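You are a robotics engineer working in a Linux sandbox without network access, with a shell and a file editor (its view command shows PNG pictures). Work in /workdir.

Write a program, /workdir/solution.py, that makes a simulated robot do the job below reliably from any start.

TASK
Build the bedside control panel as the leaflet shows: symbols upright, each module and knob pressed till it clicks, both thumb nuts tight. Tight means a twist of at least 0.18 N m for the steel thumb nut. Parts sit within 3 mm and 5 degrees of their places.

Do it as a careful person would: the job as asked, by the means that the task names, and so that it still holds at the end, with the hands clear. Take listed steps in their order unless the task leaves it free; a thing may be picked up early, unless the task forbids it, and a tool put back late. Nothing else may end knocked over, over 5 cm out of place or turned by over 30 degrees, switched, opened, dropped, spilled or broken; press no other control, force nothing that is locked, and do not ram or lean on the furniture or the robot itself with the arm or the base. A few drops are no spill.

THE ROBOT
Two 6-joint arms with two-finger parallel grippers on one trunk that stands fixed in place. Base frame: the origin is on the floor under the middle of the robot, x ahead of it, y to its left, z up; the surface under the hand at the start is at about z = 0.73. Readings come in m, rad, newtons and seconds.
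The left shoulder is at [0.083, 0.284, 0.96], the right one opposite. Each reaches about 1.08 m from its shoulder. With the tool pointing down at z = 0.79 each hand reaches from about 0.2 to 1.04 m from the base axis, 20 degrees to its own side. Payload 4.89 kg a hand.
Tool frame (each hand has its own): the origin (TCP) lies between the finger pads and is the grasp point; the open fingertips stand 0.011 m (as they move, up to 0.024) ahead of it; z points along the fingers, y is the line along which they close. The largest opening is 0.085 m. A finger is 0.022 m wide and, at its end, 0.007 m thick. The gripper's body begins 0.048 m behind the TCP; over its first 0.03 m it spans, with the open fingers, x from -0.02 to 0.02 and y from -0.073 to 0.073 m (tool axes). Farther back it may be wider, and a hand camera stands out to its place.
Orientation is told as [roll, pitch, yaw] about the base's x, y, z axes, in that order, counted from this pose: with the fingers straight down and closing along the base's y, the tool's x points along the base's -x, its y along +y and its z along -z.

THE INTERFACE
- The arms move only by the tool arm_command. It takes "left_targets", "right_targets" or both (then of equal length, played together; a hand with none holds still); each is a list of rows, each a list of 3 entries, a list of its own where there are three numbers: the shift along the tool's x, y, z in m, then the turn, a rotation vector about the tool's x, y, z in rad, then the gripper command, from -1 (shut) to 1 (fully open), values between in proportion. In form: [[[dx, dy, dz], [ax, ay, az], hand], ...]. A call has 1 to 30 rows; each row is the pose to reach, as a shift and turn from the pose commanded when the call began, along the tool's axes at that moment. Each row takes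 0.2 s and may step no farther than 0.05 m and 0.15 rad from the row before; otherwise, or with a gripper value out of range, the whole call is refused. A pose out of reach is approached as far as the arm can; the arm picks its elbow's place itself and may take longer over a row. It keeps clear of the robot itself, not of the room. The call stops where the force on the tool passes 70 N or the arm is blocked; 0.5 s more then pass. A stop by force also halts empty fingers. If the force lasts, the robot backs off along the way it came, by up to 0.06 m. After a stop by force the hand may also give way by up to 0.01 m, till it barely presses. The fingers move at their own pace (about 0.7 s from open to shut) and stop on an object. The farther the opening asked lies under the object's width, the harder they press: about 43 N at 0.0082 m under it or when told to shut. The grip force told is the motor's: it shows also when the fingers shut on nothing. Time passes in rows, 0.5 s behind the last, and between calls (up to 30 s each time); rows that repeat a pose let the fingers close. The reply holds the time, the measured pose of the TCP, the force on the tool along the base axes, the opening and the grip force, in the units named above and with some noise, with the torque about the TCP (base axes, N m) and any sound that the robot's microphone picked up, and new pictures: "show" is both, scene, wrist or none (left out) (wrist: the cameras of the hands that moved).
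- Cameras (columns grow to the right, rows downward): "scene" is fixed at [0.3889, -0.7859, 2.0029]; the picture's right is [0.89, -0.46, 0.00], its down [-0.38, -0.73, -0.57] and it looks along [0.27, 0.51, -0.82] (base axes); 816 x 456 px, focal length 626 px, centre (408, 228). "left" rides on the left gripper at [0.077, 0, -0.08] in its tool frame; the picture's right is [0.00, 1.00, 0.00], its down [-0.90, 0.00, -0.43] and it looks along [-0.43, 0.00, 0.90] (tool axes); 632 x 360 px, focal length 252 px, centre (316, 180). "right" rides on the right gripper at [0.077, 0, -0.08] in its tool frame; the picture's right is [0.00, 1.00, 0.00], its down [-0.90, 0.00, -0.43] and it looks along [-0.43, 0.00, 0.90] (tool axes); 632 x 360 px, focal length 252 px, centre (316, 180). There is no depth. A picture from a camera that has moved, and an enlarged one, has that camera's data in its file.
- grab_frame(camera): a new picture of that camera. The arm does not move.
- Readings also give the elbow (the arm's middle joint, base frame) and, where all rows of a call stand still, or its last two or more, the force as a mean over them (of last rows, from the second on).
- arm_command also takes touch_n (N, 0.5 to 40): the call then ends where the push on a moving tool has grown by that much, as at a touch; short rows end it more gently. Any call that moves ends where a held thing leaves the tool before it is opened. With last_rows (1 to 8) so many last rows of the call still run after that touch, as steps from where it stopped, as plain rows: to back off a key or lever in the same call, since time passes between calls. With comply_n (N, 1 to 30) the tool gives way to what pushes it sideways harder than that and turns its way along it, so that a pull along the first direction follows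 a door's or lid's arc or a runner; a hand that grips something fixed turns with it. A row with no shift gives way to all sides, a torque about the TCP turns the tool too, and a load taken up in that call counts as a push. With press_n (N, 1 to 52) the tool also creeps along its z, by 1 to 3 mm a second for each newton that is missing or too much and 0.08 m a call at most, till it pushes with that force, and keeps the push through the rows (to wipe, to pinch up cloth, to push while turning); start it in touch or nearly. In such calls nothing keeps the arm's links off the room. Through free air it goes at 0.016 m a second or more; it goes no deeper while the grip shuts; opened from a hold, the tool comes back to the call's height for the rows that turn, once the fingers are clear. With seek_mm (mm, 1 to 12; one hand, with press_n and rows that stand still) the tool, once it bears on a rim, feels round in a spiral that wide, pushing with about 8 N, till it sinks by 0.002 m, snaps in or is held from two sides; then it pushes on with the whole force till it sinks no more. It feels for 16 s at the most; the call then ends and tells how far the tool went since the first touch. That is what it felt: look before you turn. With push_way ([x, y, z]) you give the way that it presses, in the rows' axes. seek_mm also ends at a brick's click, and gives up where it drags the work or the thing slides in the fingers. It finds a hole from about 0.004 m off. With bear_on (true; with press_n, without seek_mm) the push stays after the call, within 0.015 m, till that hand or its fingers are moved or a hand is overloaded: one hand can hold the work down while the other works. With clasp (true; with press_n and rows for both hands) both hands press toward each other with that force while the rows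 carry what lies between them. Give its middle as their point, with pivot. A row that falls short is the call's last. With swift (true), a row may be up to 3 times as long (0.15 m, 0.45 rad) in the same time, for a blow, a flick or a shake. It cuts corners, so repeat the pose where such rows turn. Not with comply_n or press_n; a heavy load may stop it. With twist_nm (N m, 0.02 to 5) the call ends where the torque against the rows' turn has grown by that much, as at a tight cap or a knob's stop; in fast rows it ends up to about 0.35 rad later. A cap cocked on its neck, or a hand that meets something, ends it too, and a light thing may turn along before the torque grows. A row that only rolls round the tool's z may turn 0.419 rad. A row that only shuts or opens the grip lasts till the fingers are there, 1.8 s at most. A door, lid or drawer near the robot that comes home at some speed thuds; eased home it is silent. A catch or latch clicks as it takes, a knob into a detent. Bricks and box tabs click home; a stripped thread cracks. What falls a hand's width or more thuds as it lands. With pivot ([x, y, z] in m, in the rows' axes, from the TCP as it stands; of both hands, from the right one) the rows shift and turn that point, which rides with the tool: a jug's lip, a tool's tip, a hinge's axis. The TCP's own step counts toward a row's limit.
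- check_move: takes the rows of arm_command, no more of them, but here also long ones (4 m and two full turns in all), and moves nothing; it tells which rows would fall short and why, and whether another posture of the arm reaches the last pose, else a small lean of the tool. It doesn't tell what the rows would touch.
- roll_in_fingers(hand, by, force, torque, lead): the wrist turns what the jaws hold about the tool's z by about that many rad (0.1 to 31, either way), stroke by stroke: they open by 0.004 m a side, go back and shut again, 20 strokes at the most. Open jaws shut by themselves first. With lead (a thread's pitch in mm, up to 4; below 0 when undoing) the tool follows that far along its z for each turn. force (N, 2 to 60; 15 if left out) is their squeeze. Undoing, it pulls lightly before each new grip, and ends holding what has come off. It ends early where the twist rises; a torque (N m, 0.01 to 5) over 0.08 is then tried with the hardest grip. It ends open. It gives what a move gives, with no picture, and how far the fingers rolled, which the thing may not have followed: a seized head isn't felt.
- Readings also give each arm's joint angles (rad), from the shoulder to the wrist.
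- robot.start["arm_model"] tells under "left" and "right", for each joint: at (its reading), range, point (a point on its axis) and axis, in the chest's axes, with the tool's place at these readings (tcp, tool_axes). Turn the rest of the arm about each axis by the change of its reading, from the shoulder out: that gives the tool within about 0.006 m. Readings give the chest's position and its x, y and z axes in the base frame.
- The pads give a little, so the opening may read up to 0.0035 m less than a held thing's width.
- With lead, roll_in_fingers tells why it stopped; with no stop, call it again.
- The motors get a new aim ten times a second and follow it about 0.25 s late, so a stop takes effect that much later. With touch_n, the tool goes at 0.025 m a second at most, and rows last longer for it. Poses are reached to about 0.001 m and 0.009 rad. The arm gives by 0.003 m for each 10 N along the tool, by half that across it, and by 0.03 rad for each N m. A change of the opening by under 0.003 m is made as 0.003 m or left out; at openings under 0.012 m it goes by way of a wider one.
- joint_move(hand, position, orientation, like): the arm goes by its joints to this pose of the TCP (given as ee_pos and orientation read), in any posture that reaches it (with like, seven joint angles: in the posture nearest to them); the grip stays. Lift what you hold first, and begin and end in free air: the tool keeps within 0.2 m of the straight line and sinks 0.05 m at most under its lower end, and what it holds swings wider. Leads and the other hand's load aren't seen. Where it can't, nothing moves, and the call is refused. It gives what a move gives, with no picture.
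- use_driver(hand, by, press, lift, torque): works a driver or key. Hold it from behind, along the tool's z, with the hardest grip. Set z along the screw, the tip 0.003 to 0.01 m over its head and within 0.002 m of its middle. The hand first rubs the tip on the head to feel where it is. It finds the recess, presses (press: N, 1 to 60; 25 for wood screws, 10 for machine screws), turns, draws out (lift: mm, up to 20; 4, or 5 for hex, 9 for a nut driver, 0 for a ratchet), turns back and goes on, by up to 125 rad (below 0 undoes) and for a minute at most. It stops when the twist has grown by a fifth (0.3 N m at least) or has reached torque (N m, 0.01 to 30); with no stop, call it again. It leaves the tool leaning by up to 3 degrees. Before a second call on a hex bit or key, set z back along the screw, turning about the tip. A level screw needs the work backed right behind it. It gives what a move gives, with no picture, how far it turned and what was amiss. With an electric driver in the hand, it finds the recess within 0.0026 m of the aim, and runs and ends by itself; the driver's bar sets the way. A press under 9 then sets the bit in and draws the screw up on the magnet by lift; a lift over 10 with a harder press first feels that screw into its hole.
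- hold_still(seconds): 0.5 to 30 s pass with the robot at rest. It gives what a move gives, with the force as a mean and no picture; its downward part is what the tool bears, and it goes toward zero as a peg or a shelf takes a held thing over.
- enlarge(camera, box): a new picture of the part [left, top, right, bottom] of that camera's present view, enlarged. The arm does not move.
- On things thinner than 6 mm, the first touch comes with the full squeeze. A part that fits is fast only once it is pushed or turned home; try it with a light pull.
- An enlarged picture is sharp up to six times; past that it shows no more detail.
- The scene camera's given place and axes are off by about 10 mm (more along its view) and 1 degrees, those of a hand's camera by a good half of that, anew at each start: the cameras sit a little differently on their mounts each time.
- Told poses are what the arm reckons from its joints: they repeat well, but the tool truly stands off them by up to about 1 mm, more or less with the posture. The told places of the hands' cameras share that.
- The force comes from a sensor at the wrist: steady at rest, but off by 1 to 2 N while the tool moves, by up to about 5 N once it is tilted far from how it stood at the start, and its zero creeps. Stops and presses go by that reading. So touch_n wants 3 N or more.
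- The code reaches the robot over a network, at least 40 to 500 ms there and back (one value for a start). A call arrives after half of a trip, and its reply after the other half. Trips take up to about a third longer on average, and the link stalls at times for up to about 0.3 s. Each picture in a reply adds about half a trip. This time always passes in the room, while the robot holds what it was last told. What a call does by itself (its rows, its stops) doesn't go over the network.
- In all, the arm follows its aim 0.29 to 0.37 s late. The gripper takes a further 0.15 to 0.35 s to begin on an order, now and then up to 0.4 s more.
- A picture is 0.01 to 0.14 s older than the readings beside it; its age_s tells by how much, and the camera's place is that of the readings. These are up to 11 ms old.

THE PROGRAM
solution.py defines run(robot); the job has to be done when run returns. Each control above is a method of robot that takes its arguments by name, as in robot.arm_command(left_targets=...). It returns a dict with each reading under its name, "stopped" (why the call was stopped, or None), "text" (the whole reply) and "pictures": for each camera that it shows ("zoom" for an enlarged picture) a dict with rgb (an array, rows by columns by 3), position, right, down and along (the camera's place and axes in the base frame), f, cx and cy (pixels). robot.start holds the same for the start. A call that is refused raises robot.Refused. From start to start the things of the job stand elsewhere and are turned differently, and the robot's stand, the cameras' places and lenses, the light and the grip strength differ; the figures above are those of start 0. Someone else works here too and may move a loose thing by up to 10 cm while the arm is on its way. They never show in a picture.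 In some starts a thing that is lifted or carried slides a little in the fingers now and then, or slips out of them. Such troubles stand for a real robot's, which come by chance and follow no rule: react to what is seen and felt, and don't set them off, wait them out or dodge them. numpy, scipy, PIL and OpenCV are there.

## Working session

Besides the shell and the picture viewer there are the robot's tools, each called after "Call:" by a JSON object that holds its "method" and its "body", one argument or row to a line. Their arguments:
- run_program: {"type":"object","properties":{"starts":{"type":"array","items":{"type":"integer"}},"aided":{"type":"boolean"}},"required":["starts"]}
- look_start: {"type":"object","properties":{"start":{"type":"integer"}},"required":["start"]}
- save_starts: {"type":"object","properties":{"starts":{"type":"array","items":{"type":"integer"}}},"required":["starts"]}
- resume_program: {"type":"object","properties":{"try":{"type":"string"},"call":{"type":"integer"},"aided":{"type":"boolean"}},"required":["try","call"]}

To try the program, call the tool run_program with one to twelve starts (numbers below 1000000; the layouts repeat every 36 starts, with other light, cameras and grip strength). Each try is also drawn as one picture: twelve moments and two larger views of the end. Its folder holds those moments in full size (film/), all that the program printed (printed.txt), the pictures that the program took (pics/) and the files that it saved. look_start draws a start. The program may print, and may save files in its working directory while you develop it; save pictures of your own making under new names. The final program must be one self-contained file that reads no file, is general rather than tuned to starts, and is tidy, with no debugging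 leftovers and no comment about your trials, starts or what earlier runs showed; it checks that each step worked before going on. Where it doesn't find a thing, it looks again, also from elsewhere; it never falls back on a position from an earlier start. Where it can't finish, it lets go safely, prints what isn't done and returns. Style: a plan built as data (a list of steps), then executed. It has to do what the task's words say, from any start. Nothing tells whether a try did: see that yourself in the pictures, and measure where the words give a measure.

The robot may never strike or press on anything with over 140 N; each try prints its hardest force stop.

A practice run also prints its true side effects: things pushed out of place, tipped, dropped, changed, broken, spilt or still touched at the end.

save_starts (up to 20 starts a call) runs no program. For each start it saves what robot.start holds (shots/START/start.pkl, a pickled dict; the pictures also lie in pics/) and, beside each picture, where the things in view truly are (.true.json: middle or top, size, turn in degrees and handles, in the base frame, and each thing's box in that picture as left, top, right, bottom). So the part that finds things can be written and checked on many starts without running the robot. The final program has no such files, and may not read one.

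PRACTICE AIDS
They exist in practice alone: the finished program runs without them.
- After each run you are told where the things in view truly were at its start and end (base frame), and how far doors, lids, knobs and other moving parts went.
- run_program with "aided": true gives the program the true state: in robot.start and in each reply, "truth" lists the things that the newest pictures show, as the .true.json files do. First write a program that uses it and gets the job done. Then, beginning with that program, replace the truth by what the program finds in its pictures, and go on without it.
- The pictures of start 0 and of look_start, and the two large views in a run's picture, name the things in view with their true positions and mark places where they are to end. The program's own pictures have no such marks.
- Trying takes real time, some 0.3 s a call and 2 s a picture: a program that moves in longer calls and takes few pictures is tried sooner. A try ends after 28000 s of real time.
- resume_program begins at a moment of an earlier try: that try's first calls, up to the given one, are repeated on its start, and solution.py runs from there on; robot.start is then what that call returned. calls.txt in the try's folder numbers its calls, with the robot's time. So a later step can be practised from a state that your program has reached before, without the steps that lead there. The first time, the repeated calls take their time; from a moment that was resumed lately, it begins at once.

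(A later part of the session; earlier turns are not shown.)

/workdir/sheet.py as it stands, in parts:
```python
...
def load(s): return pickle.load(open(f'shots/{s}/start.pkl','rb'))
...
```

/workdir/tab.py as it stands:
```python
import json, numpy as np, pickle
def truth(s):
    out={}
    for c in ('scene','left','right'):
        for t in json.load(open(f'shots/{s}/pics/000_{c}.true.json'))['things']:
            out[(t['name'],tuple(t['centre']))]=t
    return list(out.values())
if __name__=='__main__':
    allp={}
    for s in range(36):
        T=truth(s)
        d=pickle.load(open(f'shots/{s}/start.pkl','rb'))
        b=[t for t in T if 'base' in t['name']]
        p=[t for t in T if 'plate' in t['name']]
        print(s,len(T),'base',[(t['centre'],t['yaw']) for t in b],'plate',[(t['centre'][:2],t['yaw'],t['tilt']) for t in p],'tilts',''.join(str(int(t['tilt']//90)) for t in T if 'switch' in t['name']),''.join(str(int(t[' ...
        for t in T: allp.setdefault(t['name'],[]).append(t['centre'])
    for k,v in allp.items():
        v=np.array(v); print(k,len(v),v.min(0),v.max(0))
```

View /workdir/runs/004_start1/film.png

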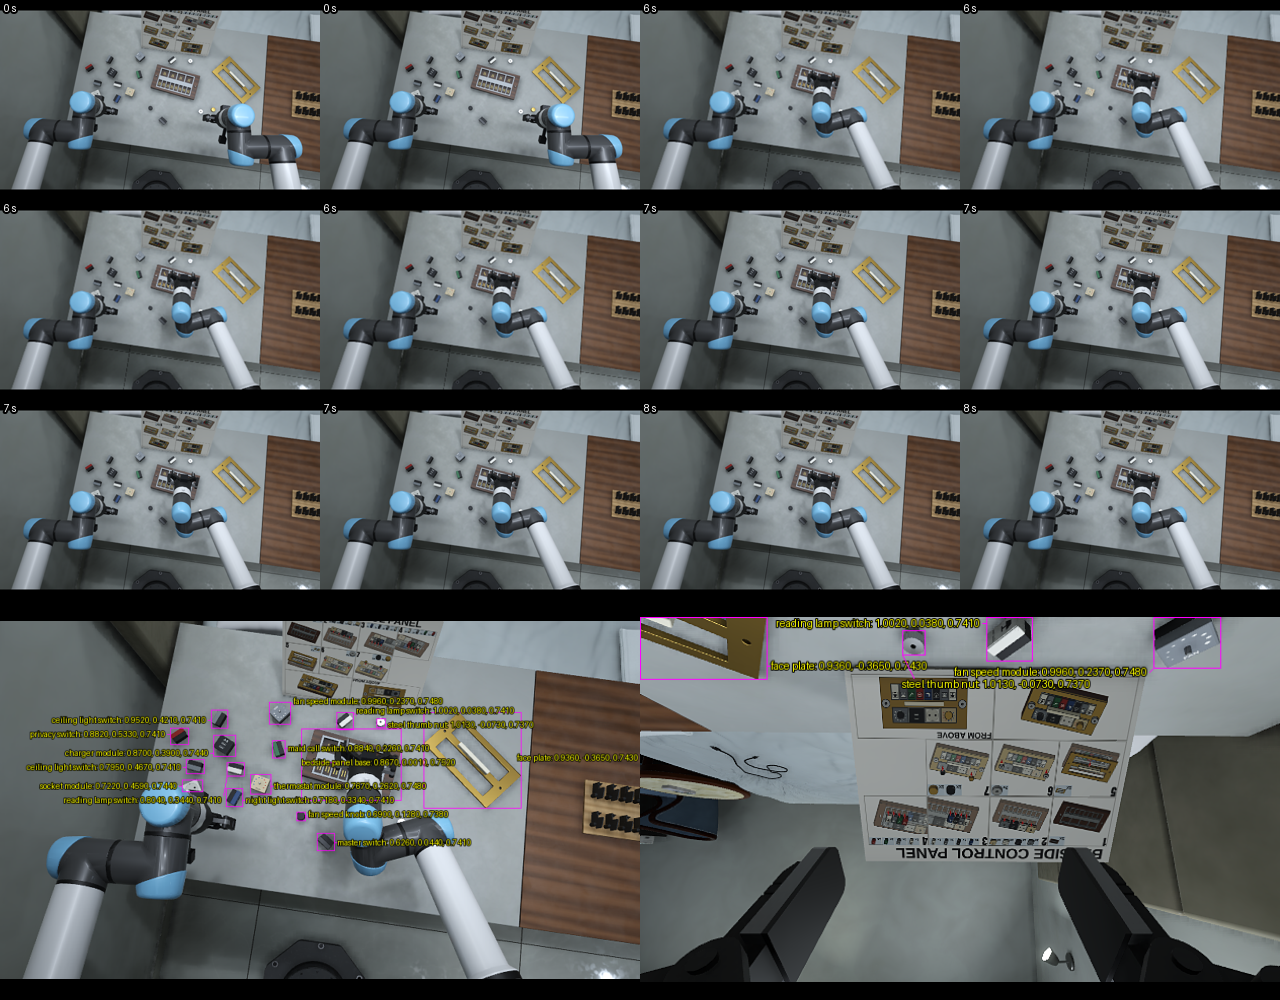

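```bash
cd /workdir; cat > solution.py <<'E'
import numpy as np, cv2
def run(robot):
    r=robot.joint_move(hand='right', position=[0.93,0.02,1.02], orientation=[0,-0.6,0])
    r=robot.grab_frame(camera='right')
    big=np.zeros((360*4,632*4,3),np.uint8)
    for i in range(4):
        for j in range(1,3):
            r=robot.enlarge(camera='right', box=[158*j,90*i,158*j+158,90*i+90])
            big[360*i:360*i+360,632*j:632*j+632]=r['pictures']['zoom']['rgb']
    cv2.imwrite('leaflet.png',big[::-1,632*3-1:631:-1,::-1])
E
```

```text
(no output)
```

Call:
{"method": "run_program", "body": {
  "starts": [1]
}}

```text
start 1: the program ran to its end; ended at 9 s after 10 calls; force stops 0; side effects: none; picture: runs/005_start1/film.png
truly, at the start (base frame, m): bedside panel base middle [0.867, 0.001, 0.752], turned -98.0 degrees; face plate middle [0.936, -0.365, 0.743], turned -130.0 degrees; reading lamp switch middle [1.002, 0.038, 0.741], turned 48.0 degrees; ceiling light switch middle [0.795, 0.467, 0.741], turned -7.0 degrees; master switch middle [0.626, 0.044, 0.741], turned -35.0 degrees; night light switch middle [0.718, 0.334, 0.741], turned 71.0 degrees; privacy switch middle [0.882, 0.533, 0.741], turned -137.0 degrees; maid call switch middle [0.884, 0.226, 0.741], turned -65.0 degrees; ceiling light switch middle [0.952, 0.421, 0.741], turned -110.0 degrees; reading lamp switch middle [0.804, 0.344, 0.741], turned -7.0 degrees; thermostat module middle [0.767, 0.262, 0.748], turned -103.0 degrees; thermostat knob middle [0.733, -0.245, 0.738], turned -15.0 degrees; socket module middle [0.722, 0.459, 0.744], turned 123.0 degrees; charger module middle [0.87, 0.39, 0.744], turned 66.0 degrees; fan speed module middle [0.996, 0.237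, 0.748], turned 143.0 degrees; fan speed knob middle [0.69, 0.128, 0.738], turned -167.0 degrees
truly, at the end (base frame, m): bedside panel base middle [0.867, 0.001, 0.752], turned -98.0 degrees; face plate middle [0.936, -0.365, 0.743], turned -130.0 degrees; reading lamp switch middle [1.002, 0.038, 0.741], turned 48.0 degrees; ceiling light switch middle [0.795, 0.467, 0.741], turned -7.0 degrees; master switch middle [0.626, 0.044, 0.741], turned -35.0 degrees; night light switch middle [0.718, 0.334, 0.741], turned 71.0 degrees; privacy switch middle [0.882, 0.533, 0.741], turned -137.0 degrees; maid call switch middle [0.884, 0.226, 0.741], turned -65.0 degrees; ceiling light switch middle [0.952, 0.421, 0.741], turned -110.0 degrees; reading lamp switch middle [0.804, 0.344, 0.741], turned -7.0 degrees; thermostat module middle [0.767, 0.262, 0.748], turned -103.0 degrees; socket module middle [0.722, 0.459, 0.744], turned 123.0 degrees; charger module middle [0.87, 0.39, 0.744], turned 66.0 degrees; fan speed module middle [0.996, 0.237, 0.748], turned 143.0 degrees; fan speed knob middle [0.69, 0.128, 0.738], turned -167.0 degrees; steel thumb nut middle [1.013, -0.073, 0.737], turned 91.0 degrees
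```

View /workdir/runs/005_start1/leaflet.png

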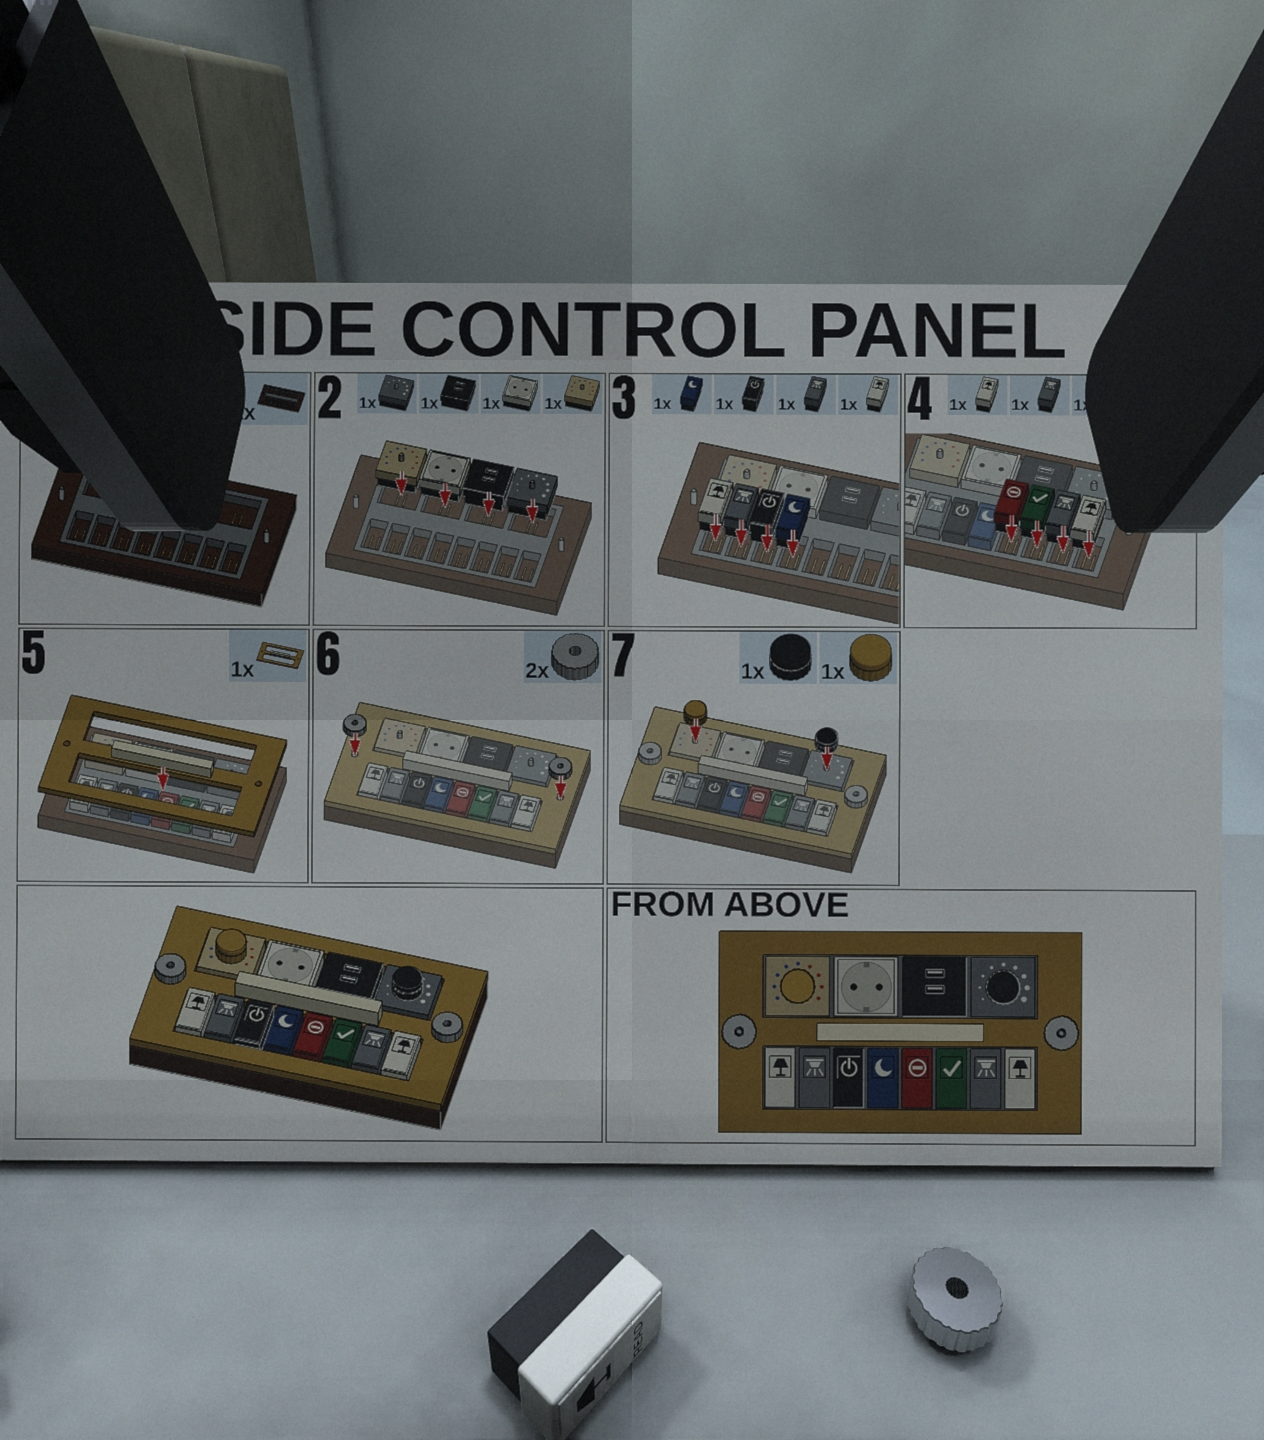

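```bash
cd /workdir; mkdir -p dev; cat > dev/lib0.py <<'E'
import numpy as np, cv2, pickle, math
from scipy.spatial.transform import Rotation as Rot
R0=np.diag([-1.,1,-1])
def rpy2R(o): return Rot.from_euler('xyz',o).as_matrix()@R0
def R2rpy(R): return Rot.from_matrix(R@R0).as_euler('xyz')
def Rz(a): return Rot.from_euler('z',a).as_matrix()
def Ry(a): return Rot.from_euler('y',a).as_matrix()
def Rx(a): return Rot.from_euler('x',a).as_matrix()
class Bot:
    def __init__(s,robot):
        s.r=robot; s.st=dict(robot.start); s.g={'left':1.,'right':1.}; s.shots=[]
    def upd(s,r):
        s.st.update({k:v for k,v in r.items()}); return r
    def pose(s,h): return np.array(s.st[h+'_ee_pos']), rpy2R(s.st[h+'_orientation'])
    def move(s,h,p=None,R=None,g=None,step=0.04,rstep=0.14,hold=0,**kw):
        p0,Ra=s.pose(h)
        p=p0 if p is None else np.array(p,float); R=Ra if R is None else R
        if g is not None: s.g[h]=g
        d=Ra.T@(p-p0); w=Rot.from_matrix(Ra.T@R).as_rotvec()
        n=max(1,int(np.ceil(max(np.linalg.norm(d)/step,np.linalg.norm(w)/rstep))))
        if n+hold>30:
            s.move(h,(p+p0)/2,Ra@Rot.from_rotvec(w/2).as_matrix(),None,step,rstep,0,**kw)
            return s.move(h,p,R,None,step,rstep,hold,**kw)
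        rows=[[(d*min(k,n)/n).tolist(),(w*min(k,n)/n).tolist(),s.g[h]] for k in range(1,n+hold+1)]
        return s.upd(s.r.arm_command(**{h+'_targets':rows},**kw))
    def snap(s,h,box=None,tag=''):
        r=s.r.grab_frame(camera=h) if box is None else s.r.enlarge(camera=h,box=[float(b) for b in box])
        pic=dict(list(r['pictures'].values())[0]); pic['tag']=tag; pic['hand']=h; pic['truth']=r.get('truth')
        if h!='scene': pic['tool']=s.pose(h); pic['joints']=s.st[h+'_joint angles']
        s.shots.append(pic); return pic
    def save(s,n='shots.pkl'): pickle.dump(s.shots,open(n,'wb'))
CAMP=np.array([0.077,0,-0.08])
def look_pose(target,dist,yaw=0.,tilt=0.):
    # camera axis through target; tilt 0: camera straight down
    R=Rz(yaw)@Ry(0.4451+tilt)@R0
    along=R@np.array([-0.4305,0,0.9025])
    return np.array(target)-along*dist-R@CAMP,R
def proj(pic,P):
    d=np.array(P)-pic['position']; z=d@pic['along']
    return np.stack([pic['cx']+pic['f']*(d@pic['right'])/z,pic['cy']+pic['f']*(d@pic['down'])/z],-1)
def zbox(c,k): return [c[0]-316/k,c[1]-180/k,c[0]+316/k,c[1]+180/k]
E
cat dev/lib0.py > solution.py; cat >> solution.py <<'E'
def run(robot):
    b=Bot(robot)
    print(robot.start['truth'])
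    T=robot.start['truth']
    if isinstance(T,dict): T=T.get('things',T)
    base=[t for t in T if 'base' in t['name']][0]
    c=np.array(base['centre']); yaw=np.radians(base['yaw'])
    ex=Rz(yaw)[:,0]
    p,R=look_pose([c[0],c[1],0.755],0.26,yaw+np.pi/2)
    r=b.move('right',p,R); print(r['text'],p,R2rpy(R))
    b.snap('right')
    for i in (-1,0,1):
        for j in (-0.5,0.5):
            b.snap('right',zbox((316+i*105,180+j*60),6))
    b.snap('right',zbox((316,180),2))
    p,R=look_pose([c[0],c[1],0.755],0.26,yaw+np.pi/2,-0.7)
    b.move('right',p,R)
    b.snap('right',zbox((316,180),2))
    b.snap('right',zbox((416,180),5))
    b.snap('right',zbox((216,180),5))
    b.move('right',[0.7,-0.3,1.0],R0)
    for t in T:
        if 'plate' in t['name'] :
            p,R=look_pose(t['centre'],0.26,0)
            b.move('right',p,R); b.snap('right',zbox((316,180),1.3))
            p,R=look_pose(t['centre'],0.26,0,-0.7)
            b.move('right',p,R); b.snap('right',zbox((316,180),1.5))
    for t in T:
        if 'module' in t['name'] or 'knob' in t['name']:
            h='left' if t['centre'][1]>0 else 'right'
            p,R=look_pose(t['centre'],0.22,0)
            b.move(h,p,R); b.snap(h,zbox((316,180),4.5))
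            p,R=look_pose(t['centre'],0.22,0,-0.8)
            b.move(h,p,R); b.snap(h,zbox((316,180),4.5))
    b.save()
E
```

```text
(no output)
```

Call:
{"method": "run_program", "body": {
  "starts": [1],
  "aided": true
}}

```text
start 1: the program ran to its end; ended at 58 s after 42 calls; force stops 0; side effects: none; picture: runs/006_start1/film.png
truly, at the start (base frame, m): bedside panel base middle [0.867, 0.001, 0.752], turned -98.0 degrees; face plate middle [0.936, -0.365, 0.743], turned -130.0 degrees; reading lamp switch middle [1.002, 0.038, 0.741], turned 48.0 degrees; ceiling light switch middle [0.795, 0.467, 0.741], turned -7.0 degrees; master switch middle [0.626, 0.044, 0.741], turned -35.0 degrees; night light switch middle [0.718, 0.334, 0.741], turned 71.0 degrees; privacy switch middle [0.882, 0.533, 0.741], turned -137.0 degrees; maid call switch middle [0.884, 0.226, 0.741], turned -65.0 degrees; ceiling light switch middle [0.952, 0.421, 0.741], turned -110.0 degrees; reading lamp switch middle [0.804, 0.344, 0.741], turned -7.0 degrees; thermostat module middle [0.767, 0.262, 0.748], turned -103.0 degrees; thermostat knob middle [0.733, -0.245, 0.738], turned -15.0 degrees; socket module middle [0.722, 0.459, 0.744], turned 123.0 degrees; charger module middle [0.87, 0.39, 0.744], turned 66.0 degrees; fan speed module middle [0.996, 0.237, 0.748], turned 143.0 degrees; fan speed knob middle [0.69, 0.128, 0.738], turned -167.0 degrees
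truly, at the end (base frame, m): bedside panel base middle [0.867, 0.001, 0.752], turned -98.0 degrees; face plate middle [0.936, -0.365, 0.743], turned -130.0 degrees; reading lamp switch middle [1.002, 0.038, 0.741], turned 48.0 degrees; ceiling light switch middle [0.795, 0.467, 0.741], turned -7.0 degrees; master switch middle [0.626, 0.044, 0.741], turned -35.0 degrees; night light switch middle [0.718, 0.334, 0.741], turned 71.0 degrees; privacy switch middle [0.882, 0.533, 0.741], turned -137.0 degrees; maid call switch middle [0.884, 0.226, 0.741], turned -65.0 degrees; ceiling light switch middle [0.952, 0.421, 0.741], turned -110.0 degrees; reading lamp switch middle [0.804, 0.344, 0.741], turned -7.0 degrees; thermostat module middle [0.767, 0.262, 0.748], turned -103.0 degrees; thermostat knob middle [0.733, -0.245, 0.738], turned -15.0 degrees; socket module middle [0.722, 0.459, 0.744], turned 123.0 degrees; charger module middle [0.87, 0.39, 0.744], turned 66.0 degrees; fan speed module middle [0.996, 0.237, 0.748], turned 143.0 degrees; fan speed knob middle [0.69, 0.128, 0.738], turned -167.0 degrees
name': 'privacy switch', 'centre': [0.882, 0.533, 0.741], 'size': [0.022, 0.044, 0.028], 'yaw': -137.0, 'tilt': 90, 'foot_top_z': [0.73, 0.752]}, {'name': 'maid call switch', 'centre': [0.884, 0.226, 0.741], 'size': [0.022, 0.044, 0.028], 'yaw': -65.0, 'tilt': 90, 'foot_top_z': [0.73, 0.752]}, {'name': 'ceiling light switch', 'centre': [0.952, 0.421, 0.741], 'size': [0.022, 0.044, 0.028], 'yaw': -110.0, 'tilt': 90, 'foot_top_z': [0.73, 0.752]}, {'name': 'reading lamp switch', 'centre': [0.804, 0.344, 0.741], 'size': [0.022, 0.044, 0.028], 'yaw': -7.0, 'tilt': 90, 'foot_top_z': [0.73, 0.752]}, {'name': 'thermostat module', 'centre': [0.767, 0.262, 0.748], 'size':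 [0.048, 0.044, 0.037], 'yaw': -103.0, 'tilt': 0, 'foot_top_z': [0.73, 0.767]}, {'name': 'thermostat knob', 'centre': [0.733, -0.245, 0.738], 'size': [0.026, 0.026, 0.016], 'yaw': -15.0, 'tilt': 0, 'foot_top_z': [0.73, 0.746]}, {'name': 'socket module', 'centre': [0.722, 0.459, 0.744], 'size': [0.048, 0.044, 0.028], 'yaw': 123.0, 'tilt': 0, 'foot_top_z': [0.73, 0.758]}, {'name': 'charger module', 'centre': [0.87, 0.39, 0.744], 'size': [0.048, 0.044, 0.028], 'yaw': 66.0, 'tilt': 0, 'foot_top_z': [0.73, 0.758]}, {'name': 'fan speed module', 'centre': [0.996, 0.237, 0.748], 'size': [0.048, 0.044, 0.037], 'yaw': 143.0, 'tilt': 0, 'foot_top_z': [0.73, 0.767]}, {'name': 'fan speed knob', 'centre': [0.69, 0.128, 0.738], 'size': [0.026, 0.026, 0.016], 'yaw': -167.0, 'tilt': 0, 'foot_top_z': [0.73, 0.746]}]
clock: 2.4
left_ee_pos: [0.6124, 0.3237, 1.0227]
left_orientation: [0.0, 0.0, 0.0]
left_ft_force: [0.3, -1.2, -0.2]
left_torque: [0.17, 0.04, 0.01]
left_width: 0.0853
left_gripper_force: 0.1
left_joint angles: [-0.07, 0.164, 0.0, 1.703, 1.868, 1.571, -0.07]
left_elbow: [0.1302, 0.418, 1.3787]
right_ee_pos: [0.8053, -0.0725, 0.9637]
right_orientation: [0.009, 0.281, -0.085]
right_ft_force: [-0.5, 0.2, -0.5]
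right_torque: [-0.03, -0.04, -0.02]
right_width: 0.0853
right_gripper_force: 0.1
right_joint angles: [0.243, 1.234, 0.0, 0.023, 0.991, 1.473, 0.318]
right_elbow: [0.4479, -0.3171, 1.1009]
right hand out of reach, approached as far as the arm can: row 6 (row 6: joint 3 at its end (1 is at the shoulder); short by 0.011 m and 0.017 rad)
right joints allow a turn about the tool's z of: [2.618, -3.316]
chest position: [-0.0001, -0.0001, 0.9601]
chest axes: [[1.0, 0.0001, 0.0001], [-0.0001, 1.0, 0.0], [-0.0001, 0.0, 1.0]] [ 0.9017164  -0.00387907  0.90962113] [ 1.38777878e-17  4.45100000e-01 -1.39626340e-01]
```

```bash
cd /workdir; cat > dev/mont.py <<'E'
import sys,pickle,cv2,numpy as np
def mont(ims,cols,out,scale=1.0):
    ims=list(ims)
    h=max(i.shape[0] for i in ims); w=max(i.shape[1] for i in ims)
    ims=[np.pad(i,((0,h-i.shape[0]),(0,w-i.shape[1]),(0,0))) for i in ims]
    while len(ims)%cols: ims.append(np.zeros_like(ims[0]))
    m=np.vstack([np.hstack(ims[i:i+cols]) for i in range(0,len(ims),cols)])
    if scale!=1: m=cv2.resize(m,None,fx=scale,fy=scale,interpolation=cv2.INTER_AREA)
    cv2.imwrite(out,m[:,:,::-1])
if __name__=='__main__':
    S=pickle.load(open(sys.argv[1],'rb'))
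    idx=eval(sys.argv[2]); ims=[]
    for i in idx:
        im=S[i]['rgb'].copy(); cv2.putText(im,str(i)+' '+str(S[i].get('tag','')),(5,20),0,0.6,(255,255,0),2); ims.append(im)
    mont(ims,int(sys.argv[3]),'/workdir/v/m.png',float(sys.argv[4]) if len(sys.argv)>4 else 1)
E
python3 dev/mont.py runs/006_start1/shots.pkl "[0,7,8,9,10,11,12,3]" 2
```

```text
(no output)
```

View /workdir/v/m.png

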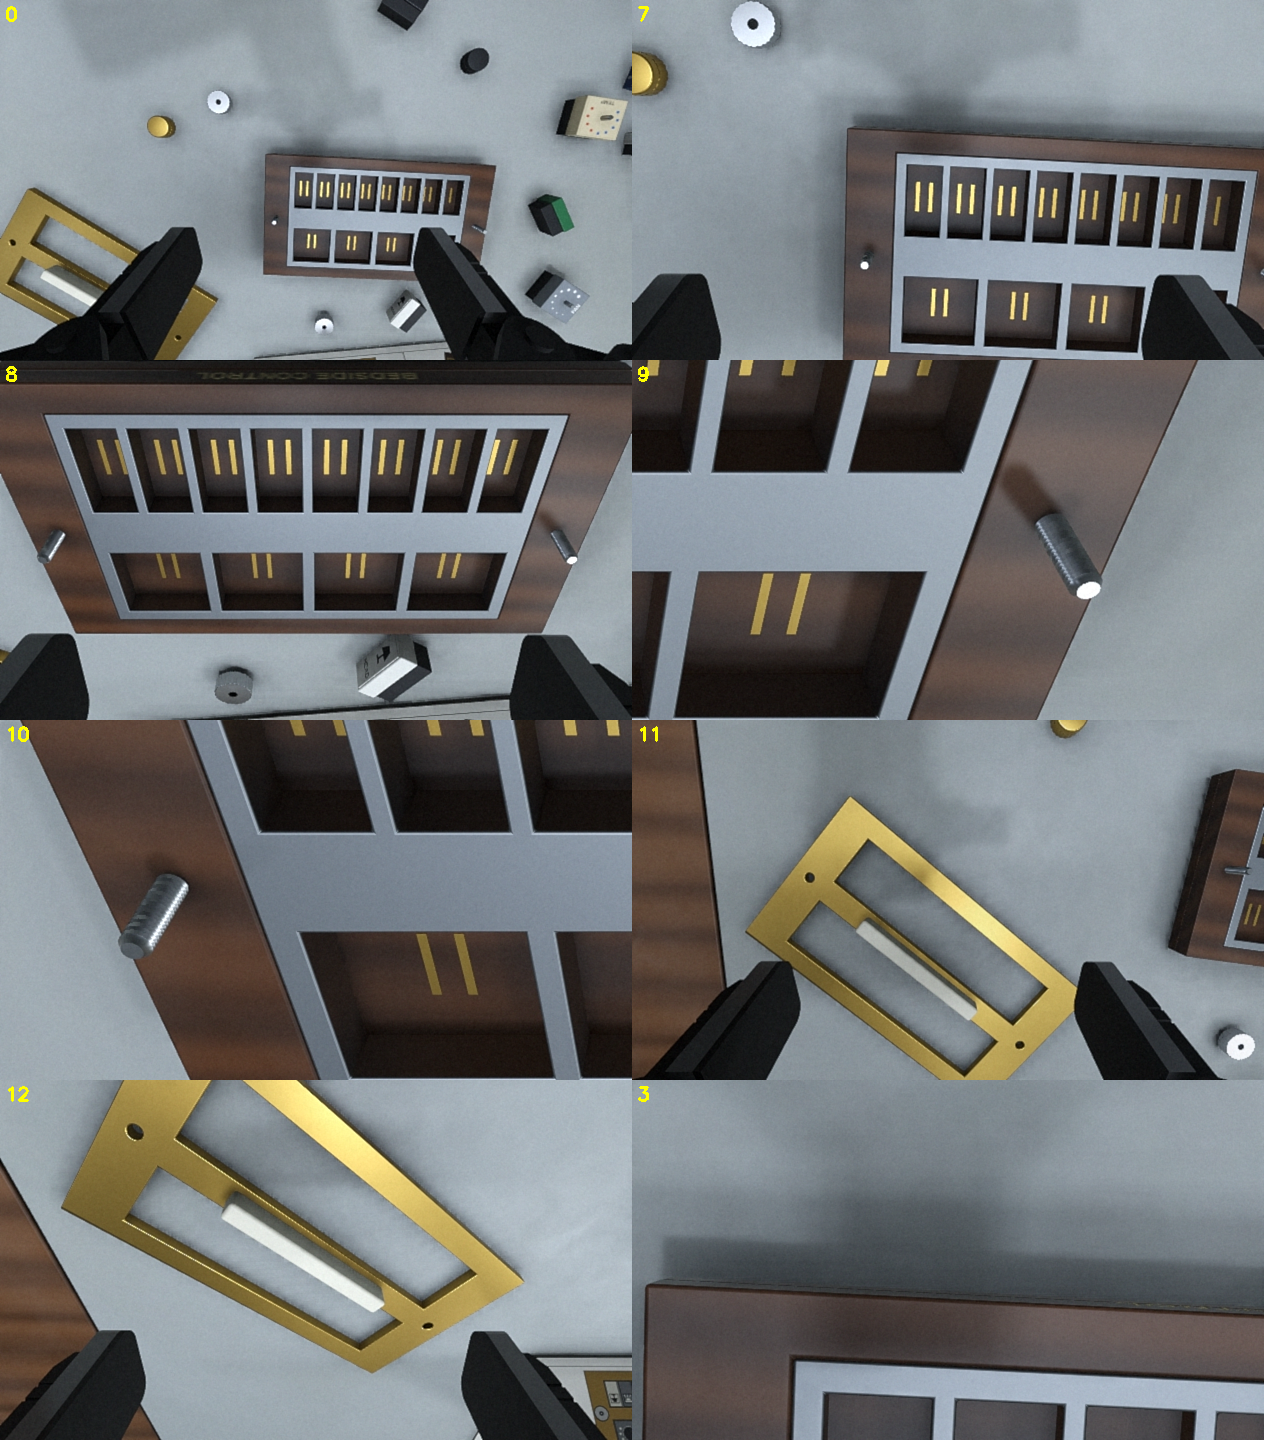

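```bash
cd /workdir; python3 - <<'E'
import pickle,sys,numpy as np
sys.path.insert(0,'dev')
from mont import mont
S=pickle.load(open('runs/006_start1/shots.pkl','rb'))
print(len(S))
mont([s['rgb'][:,116:516] for s in S[13:]],4,'v/m.png')
E
```

```text
25
```

View /workdir/v/m.png

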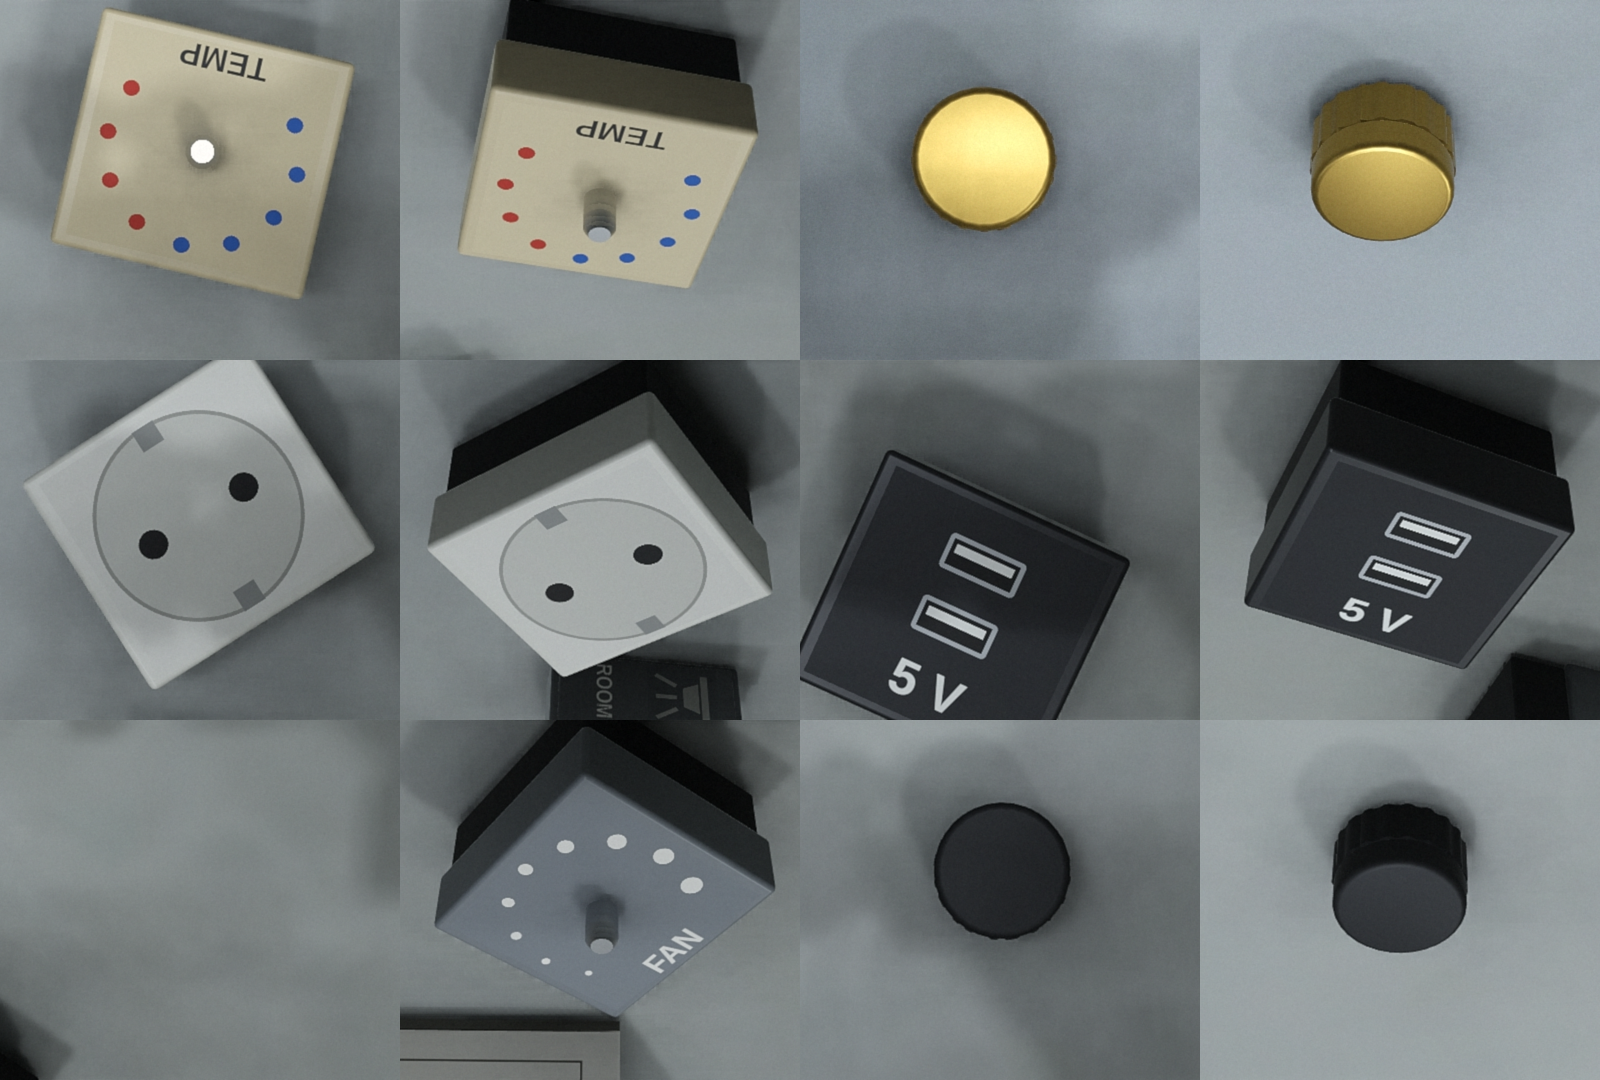

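```bash
cd /workdir; cat > dev/kin.py <<'E'
UPPER,FORE,OFFSET,LINK,TOOL=0.425,0.392,0.1333,0.1,0.242
def ik(h,p,R):
    s=1 if h=='right' else -1
    b=np.array([0.06,-0.42*s,0.96]); t=R[:,2]
    W=np.array(p)-TOOL*t-b; r=math.hypot(W[0],W[1])
    if r<OFFSET+0.05: return None
    phi=math.atan2(W[1],W[0])-s*math.asin(OFFSET/r)
    e=np.array([math.cos(phi),math.sin(phi),0]); n=np.array([-e[1],e[0],0])
    c5=s*(t@n)
    if abs(c5)>0.98: return None
    q5=math.acos(c5); u=np.cross(t,n)/math.sin(q5)
    a=(W-LINK*u)@e; z=(W-LINK*u)[2]; d=math.hypot(a,z)
    c3=(d*d-UPPER**2-FORE**2)/(2*UPPER*FORE)
    if abs(c3)>1: return None
    q3=math.acos(c3); q1=math.atan2(a,z)-math.atan2(FORE*math.sin(q3),UPPER+FORE*c3)
    q4=q1+q3-math.atan2(-u[2],u@e)
    q6=s*math.atan2(np.cross(-u,R[:,0])@t,-u@R[:,0])
    return np.array([s*phi,q1,0,q3,q4,q5,q6]),d
E
cat dev/lib0.py dev/kin.py > dev/l1.py; python3 - <<'E'
import sys; sys.path.insert(0,'dev'); sys.path.insert(0,'.')
from l1 import *
from tab import truth
S=pickle.load(open('runs/006_start1/shots.pkl','rb'))
for s in S[8::4]:
    r=ik(s['hand'],*s['tool']); print(s['hand'],s['joints'],None if r is None else np.round(r[0]-s['joints'],3))
def dist(p): return min(math.hypot(p[0]-0.06,p[1]-y) for y in (0.42,-0.42))
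for s in range(36):
    T=truth(s); b=[t for t in T if 'base' in t['name']][0]
    R=Rz(np.radians(b['yaw'])); c=np.array(b['centre'])
    pts=[c+R@np.array([x,y,0]) for x in np.linspace(-.09,.09,8) for y in (-.034,.034)]
    st=[c+R@np.array([x,0,0]) for x in (-.12,.12)]
    far=[(t['name'][:9],round(dist(t['centre']),3)) for t in T if dist(t['centre'])>0.91 and 'base' not in t['name']]
    P=np.array([t['centre'][:2] for t in T if 'base' not in t['name'] and 'plate' not in t['name']])
    D=np.linalg.norm(P[:,None]-P[None],axis=2)+np.eye(len(P))
    print(s,'pock %.3f stud %.3f centre %.3f'%(max(map(dist,pts)),max(map(dist,st)),dist(c)),'mind %.3f'%D.min(),len(far),max(far,key=lambda a:a[1]) if far else '')
E
```

```text
right [0.412, 0.871, 0.0, 1.023, 2.108, 1.702, 0.538] [ 0.     0.001  0.    -0.001  0.001 -0.     0.002]
right [-0.106, 0.742, 0.0, 1.306, 2.3, 1.548, -0.101] [ 0.001 -0.001  0.     0.     0.002 -0.     0.001]
right [0.075, 0.485, 0.0, 1.958, 2.793, 1.593, 0.073] [0.002 0.001 0.    0.001 0.002 0.003 0.003]
left [-0.159, 0.661, 0.0, 1.607, 2.62, 1.511, -0.152] [ 0.     0.001  0.     0.001 -0.001  0.     0.001]
left [0.298, 0.494, 0.0, 1.934, 2.766, 1.667, 0.279] [ 0.001  0.001  0.    -0.    -0.002  0.     0.001]
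0 pock 0.798 stud 0.765 centre 0.705 mind 0.052 3 ('fan speed', 0.958)
1 pock 0.937 stud 0.877 centre 0.909 mind 0.073 2 ('reading l', 1.017)
2 pock 0.753 stud 0.777 centre 0.687 mind 0.065 1 ('socket mo', 0.922)
3 pock 0.834 stud 0.763 centre 0.799 mind 0.071 1 ('maid call', 0.987)
4 pock 0.693 stud 0.712 centre 0.597 mind 0.070 1 ('privacy s', 0.939)
5 pock 0.979 stud 1.017 centre 0.902 mind 0.072 3 ('privacy s', 0.988)
6 pock 0.706 stud 0.695 centre 0.622 mind 0.072 0 
7 pock 0.729 stud 0.705 centre 0.678 mind 0.069 3 ('thermosta', 0.966)
8 pock 0.774 stud 0.789 centre 0.691 mind 0.075 3 ('thermosta', 0.946)
9 pock 0.819 stud 0.766 centre 0.761 mind 0.069 0 
10 pock 0.854 stud 0.818 centre 0.793 mind 0.072 3 ('fan speed', 1.031)
11 pock 0.862 stud 0.789 centre 0.826 mind 0.076 2 ('charger m', 0.934)
12 pock 0.863 stud 0.810 centre 0.803 mind 0.071 4 ('thermosta', 1.013)
13 pock 0.717 stud 0.694 centre 0.662 mind 0.063 0 
14 pock 0.705 stud 0.705 centre 0.617 mind 0.078 0 
15 pock 0.764 stud 0.792 centre 0.694 mind 0.076 1 ('privacy s', 0.918)
16 pock 0.774 stud 0.783 centre 0.679 mind 0.086 3 ('socket mo', 1.022)
17 pock 0.820 stud 0.766 centre 0.759 mind 0.061 1 ('thermosta', 0.929)
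18 pock 0.678 stud 0.633 centre 0.605 mind 0.072 0 
19 pock 0.864 stud 0.808 centre 0.809 mind 0.053 4 ('fan speed', 0.984)
20 pock 0.777 stud 0.723 centre 0.715 mind 0.058 0 
21 pock 0.691 stud 0.702 centre 0.596 mind 0.062 0 
22 pock 0.777 stud 0.723 centre 0.715 mind 0.065 0 
23 pock 0.773 stud 0.707 centre 0.739 mind 0.073 0 
24 pock 0.863 stud 0.810 centre 0.803 mind 0.070 2 ('thermosta', 0.927)
25 pock 0.777 stud 0.723 centre 0.715 mind 0.059 2 ('reading l', 0.926)
26 pock 0.842 stud 0.854 centre 0.746 mind 0.065 5 ('ceiling l', 1.042)
27 pock 0.717 stud 0.659 centre 0.653 mind 0.076 2 ('ceiling l', 1.02)
28 pock 0.826 stud 0.781 centre 0.761 mind 0.073 1 ('fan speed', 0.912)
29 pock 0.695 stud 0.661 centre 0.659 mind 0.087 2 ('charger m', 0.991)
30 pock 0.817 stud 0.802 centre 0.744 mind 0.067 2 ('maid call', 0.969)
31 pock 0.775 stud 0.785 centre 0.680 mind 0.072 3 ('night lig', 0.928)
32 pock 0.876 stud 0.890 centre 0.781 mind 0.068 0 
33 pock 0.761 stud 0.716 centre 0.698 mind 0.089 0 
34 pock 0.775 stud 0.731 centre 0.707 mind 0.091 1 ('master sw', 0.976)
35 pock 0.882 stud 0.891 centre 0.788 mind 0.089 4 ('socket mo', 1.01)
```

```bash
cd /workdir; cat dev/l1.py > solution.py; cat >> solution.py <<'E'
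def run(robot):
    b=Bot(robot)
    c=np.array([0.682,-0.068,0.755])
    b.move('left',[0.5,0.5,1.05],R0)
    for h in ('right','left'):
        for yaw in (0,-1.2,-2.4,0,1.2,2.4,1.2):
            R=Rz(yaw)@R0
            b.move(h,c+[0,0,0.16],R); b.move(h,c+[0,0,0.16],R)
            b.snap(h,zbox((316,150),1.5),tag=h)
        for d,yaw,tilt in ((0.22,0,0),(0.3,0,-0.4),(0.22,0.3,-0.8)):
            p,R=look_pose(c,d,yaw,tilt); b.move(h,p,R); b.snap(h,zbox((316,170),1.7),tag=h)
        if h=='right':
            b.move(h,c+[0,0,0.2],R0)
            for g in (1,0.3,0,-0.5,-1):
                r=b.move(h,g=g,hold=5); print(g,r[h+'_width']); b.snap(h,zbox((316,265),2),tag=str(r[h+'_width']))
            b.move(h,[0.6,-0.25,0.95],R0,g=1)
            # view the right gripper from the left camera
            Rl=Rx(-1.1)@Rz(-np.pi/2)@R0
            b.move('left',[0.6,0.2,1.05],Rz(-np.pi/2)@R0)
            b.move('left',[0.6,0.1,1.0],Rl)
            for yaw,g in ((0,1),(np.pi/2,1),(np.pi/2,0.05),(np.pi/2,-1)):
                b.move(h,[0.6,-0.25,0.95],Rz(yaw)@R0,g=g,hold=5)
                u=proj(b.snap('left',tag='side'),[0.6,-0.25,1.0])
                b.snap('left',zbox(u,2.4),tag='side'); b.shots[-1]['other']=b.pose(h); b.shots[-1]['w']=b.st['right_width']
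            b.move(h,[0.5,-0.5,1.05],R0,g=1)
            b.move('left',[0.6,0.2,1.05],R0)
    b.save()
E
```

```text
(no output)
```

Call:
{"method": "run_program", "body": {
  "starts": [22]
}}

```text
start 22: the program ran to its end; ended at 129 s after 83 calls; force stops 0; side effects: none; picture: runs/007_start22/film.png
truly, at the start (base frame, m): bedside panel base middle [0.682, -0.068, 0.752], turned -90.0 degrees; face plate middle [0.734, -0.472, 0.743], turned -34.0 degrees; reading lamp switch middle [0.829, -0.046, 0.741], turned -3.0 degrees; ceiling light switch middle [0.467, 0.273, 0.741], turned 96.0 degrees; master switch middle [0.745, 0.229, 0.741], turned 147.0 degrees; night light switch middle [0.834, 0.269, 0.741], turned 73.0 degrees; privacy switch middle [0.543, -0.038, 0.741], turned -89.0 degrees; maid call switch middle [0.611, 0.106, 0.741], turned 81.0 degrees; ceiling light switch middle [0.534, 0.363, 0.741], turned -11.0 degrees; reading lamp switch middle [0.666, 0.159, 0.741], turned -73.0 degrees; thermostat module middle [0.726, 0.301, 0.748], turned 23.0 degrees; thermostat knob middle [0.659, -0.294, 0.738], turned 86.0 degrees; socket module middle [0.823, -0.189, 0.744], turned 44.0 degrees; charger module middle [0.57, 0.224, 0.744], turned 5.0 degrees; fan speed module middle [0.884, 0.152, 0.748], turned -88.0 degrees; fan speed knob middle [0.714, -0.259, 0.738], turned 130.0 degrees
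truly, at the end (base frame, m): bedside panel base middle [0.682, -0.068, 0.752], turned -90.0 degrees; face plate middle [0.734, -0.472, 0.743], turned -34.0 degrees; reading lamp switch middle [0.829, -0.046, 0.741], turned -3.0 degrees; ceiling light switch middle [0.467, 0.273, 0.741], turned 96.0 degrees; master switch middle [0.745, 0.229, 0.741], turned 147.0 degrees; night light switch middle [0.834, 0.269, 0.741], turned 73.0 degrees; privacy switch middle [0.543, -0.038, 0.741], turned -89.0 degrees; maid call switch middle [0.611, 0.106, 0.741], turned 81.0 degrees; ceiling light switch middle [0.534, 0.363, 0.741], turned -11.0 degrees; thermostat module middle [0.726, 0.301, 0.748], turned 23.0 degrees; thermostat knob middle [0.659, -0.294, 0.738], turned 86.0 degrees; socket module middle [0.823, -0.189, 0.744], turned 44.0 degrees; fan speed module middle [0.884, 0.152, 0.748], turned -88.0 degrees; fan speed knob middle [0.714, -0.259, 0.738], turned 130.0 degrees; steel thumb nut middle [0.559, -0.129, 0.737], turned 106.0 degrees; steel thumb nut middle [0.774, -0.269, 0.737], turned 134.0 degrees
1 0.0851
0.3 0.0553
0 0.0423
-0.5 0.0213
-1 0.0
```

```bash
cd /workdir; python3 dev/mont.py runs/007_start22/shots.pkl "[0,1,7,9,10,12,14,15,16,18,20,22]" 3 0.85
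```

```text
(no output)
```

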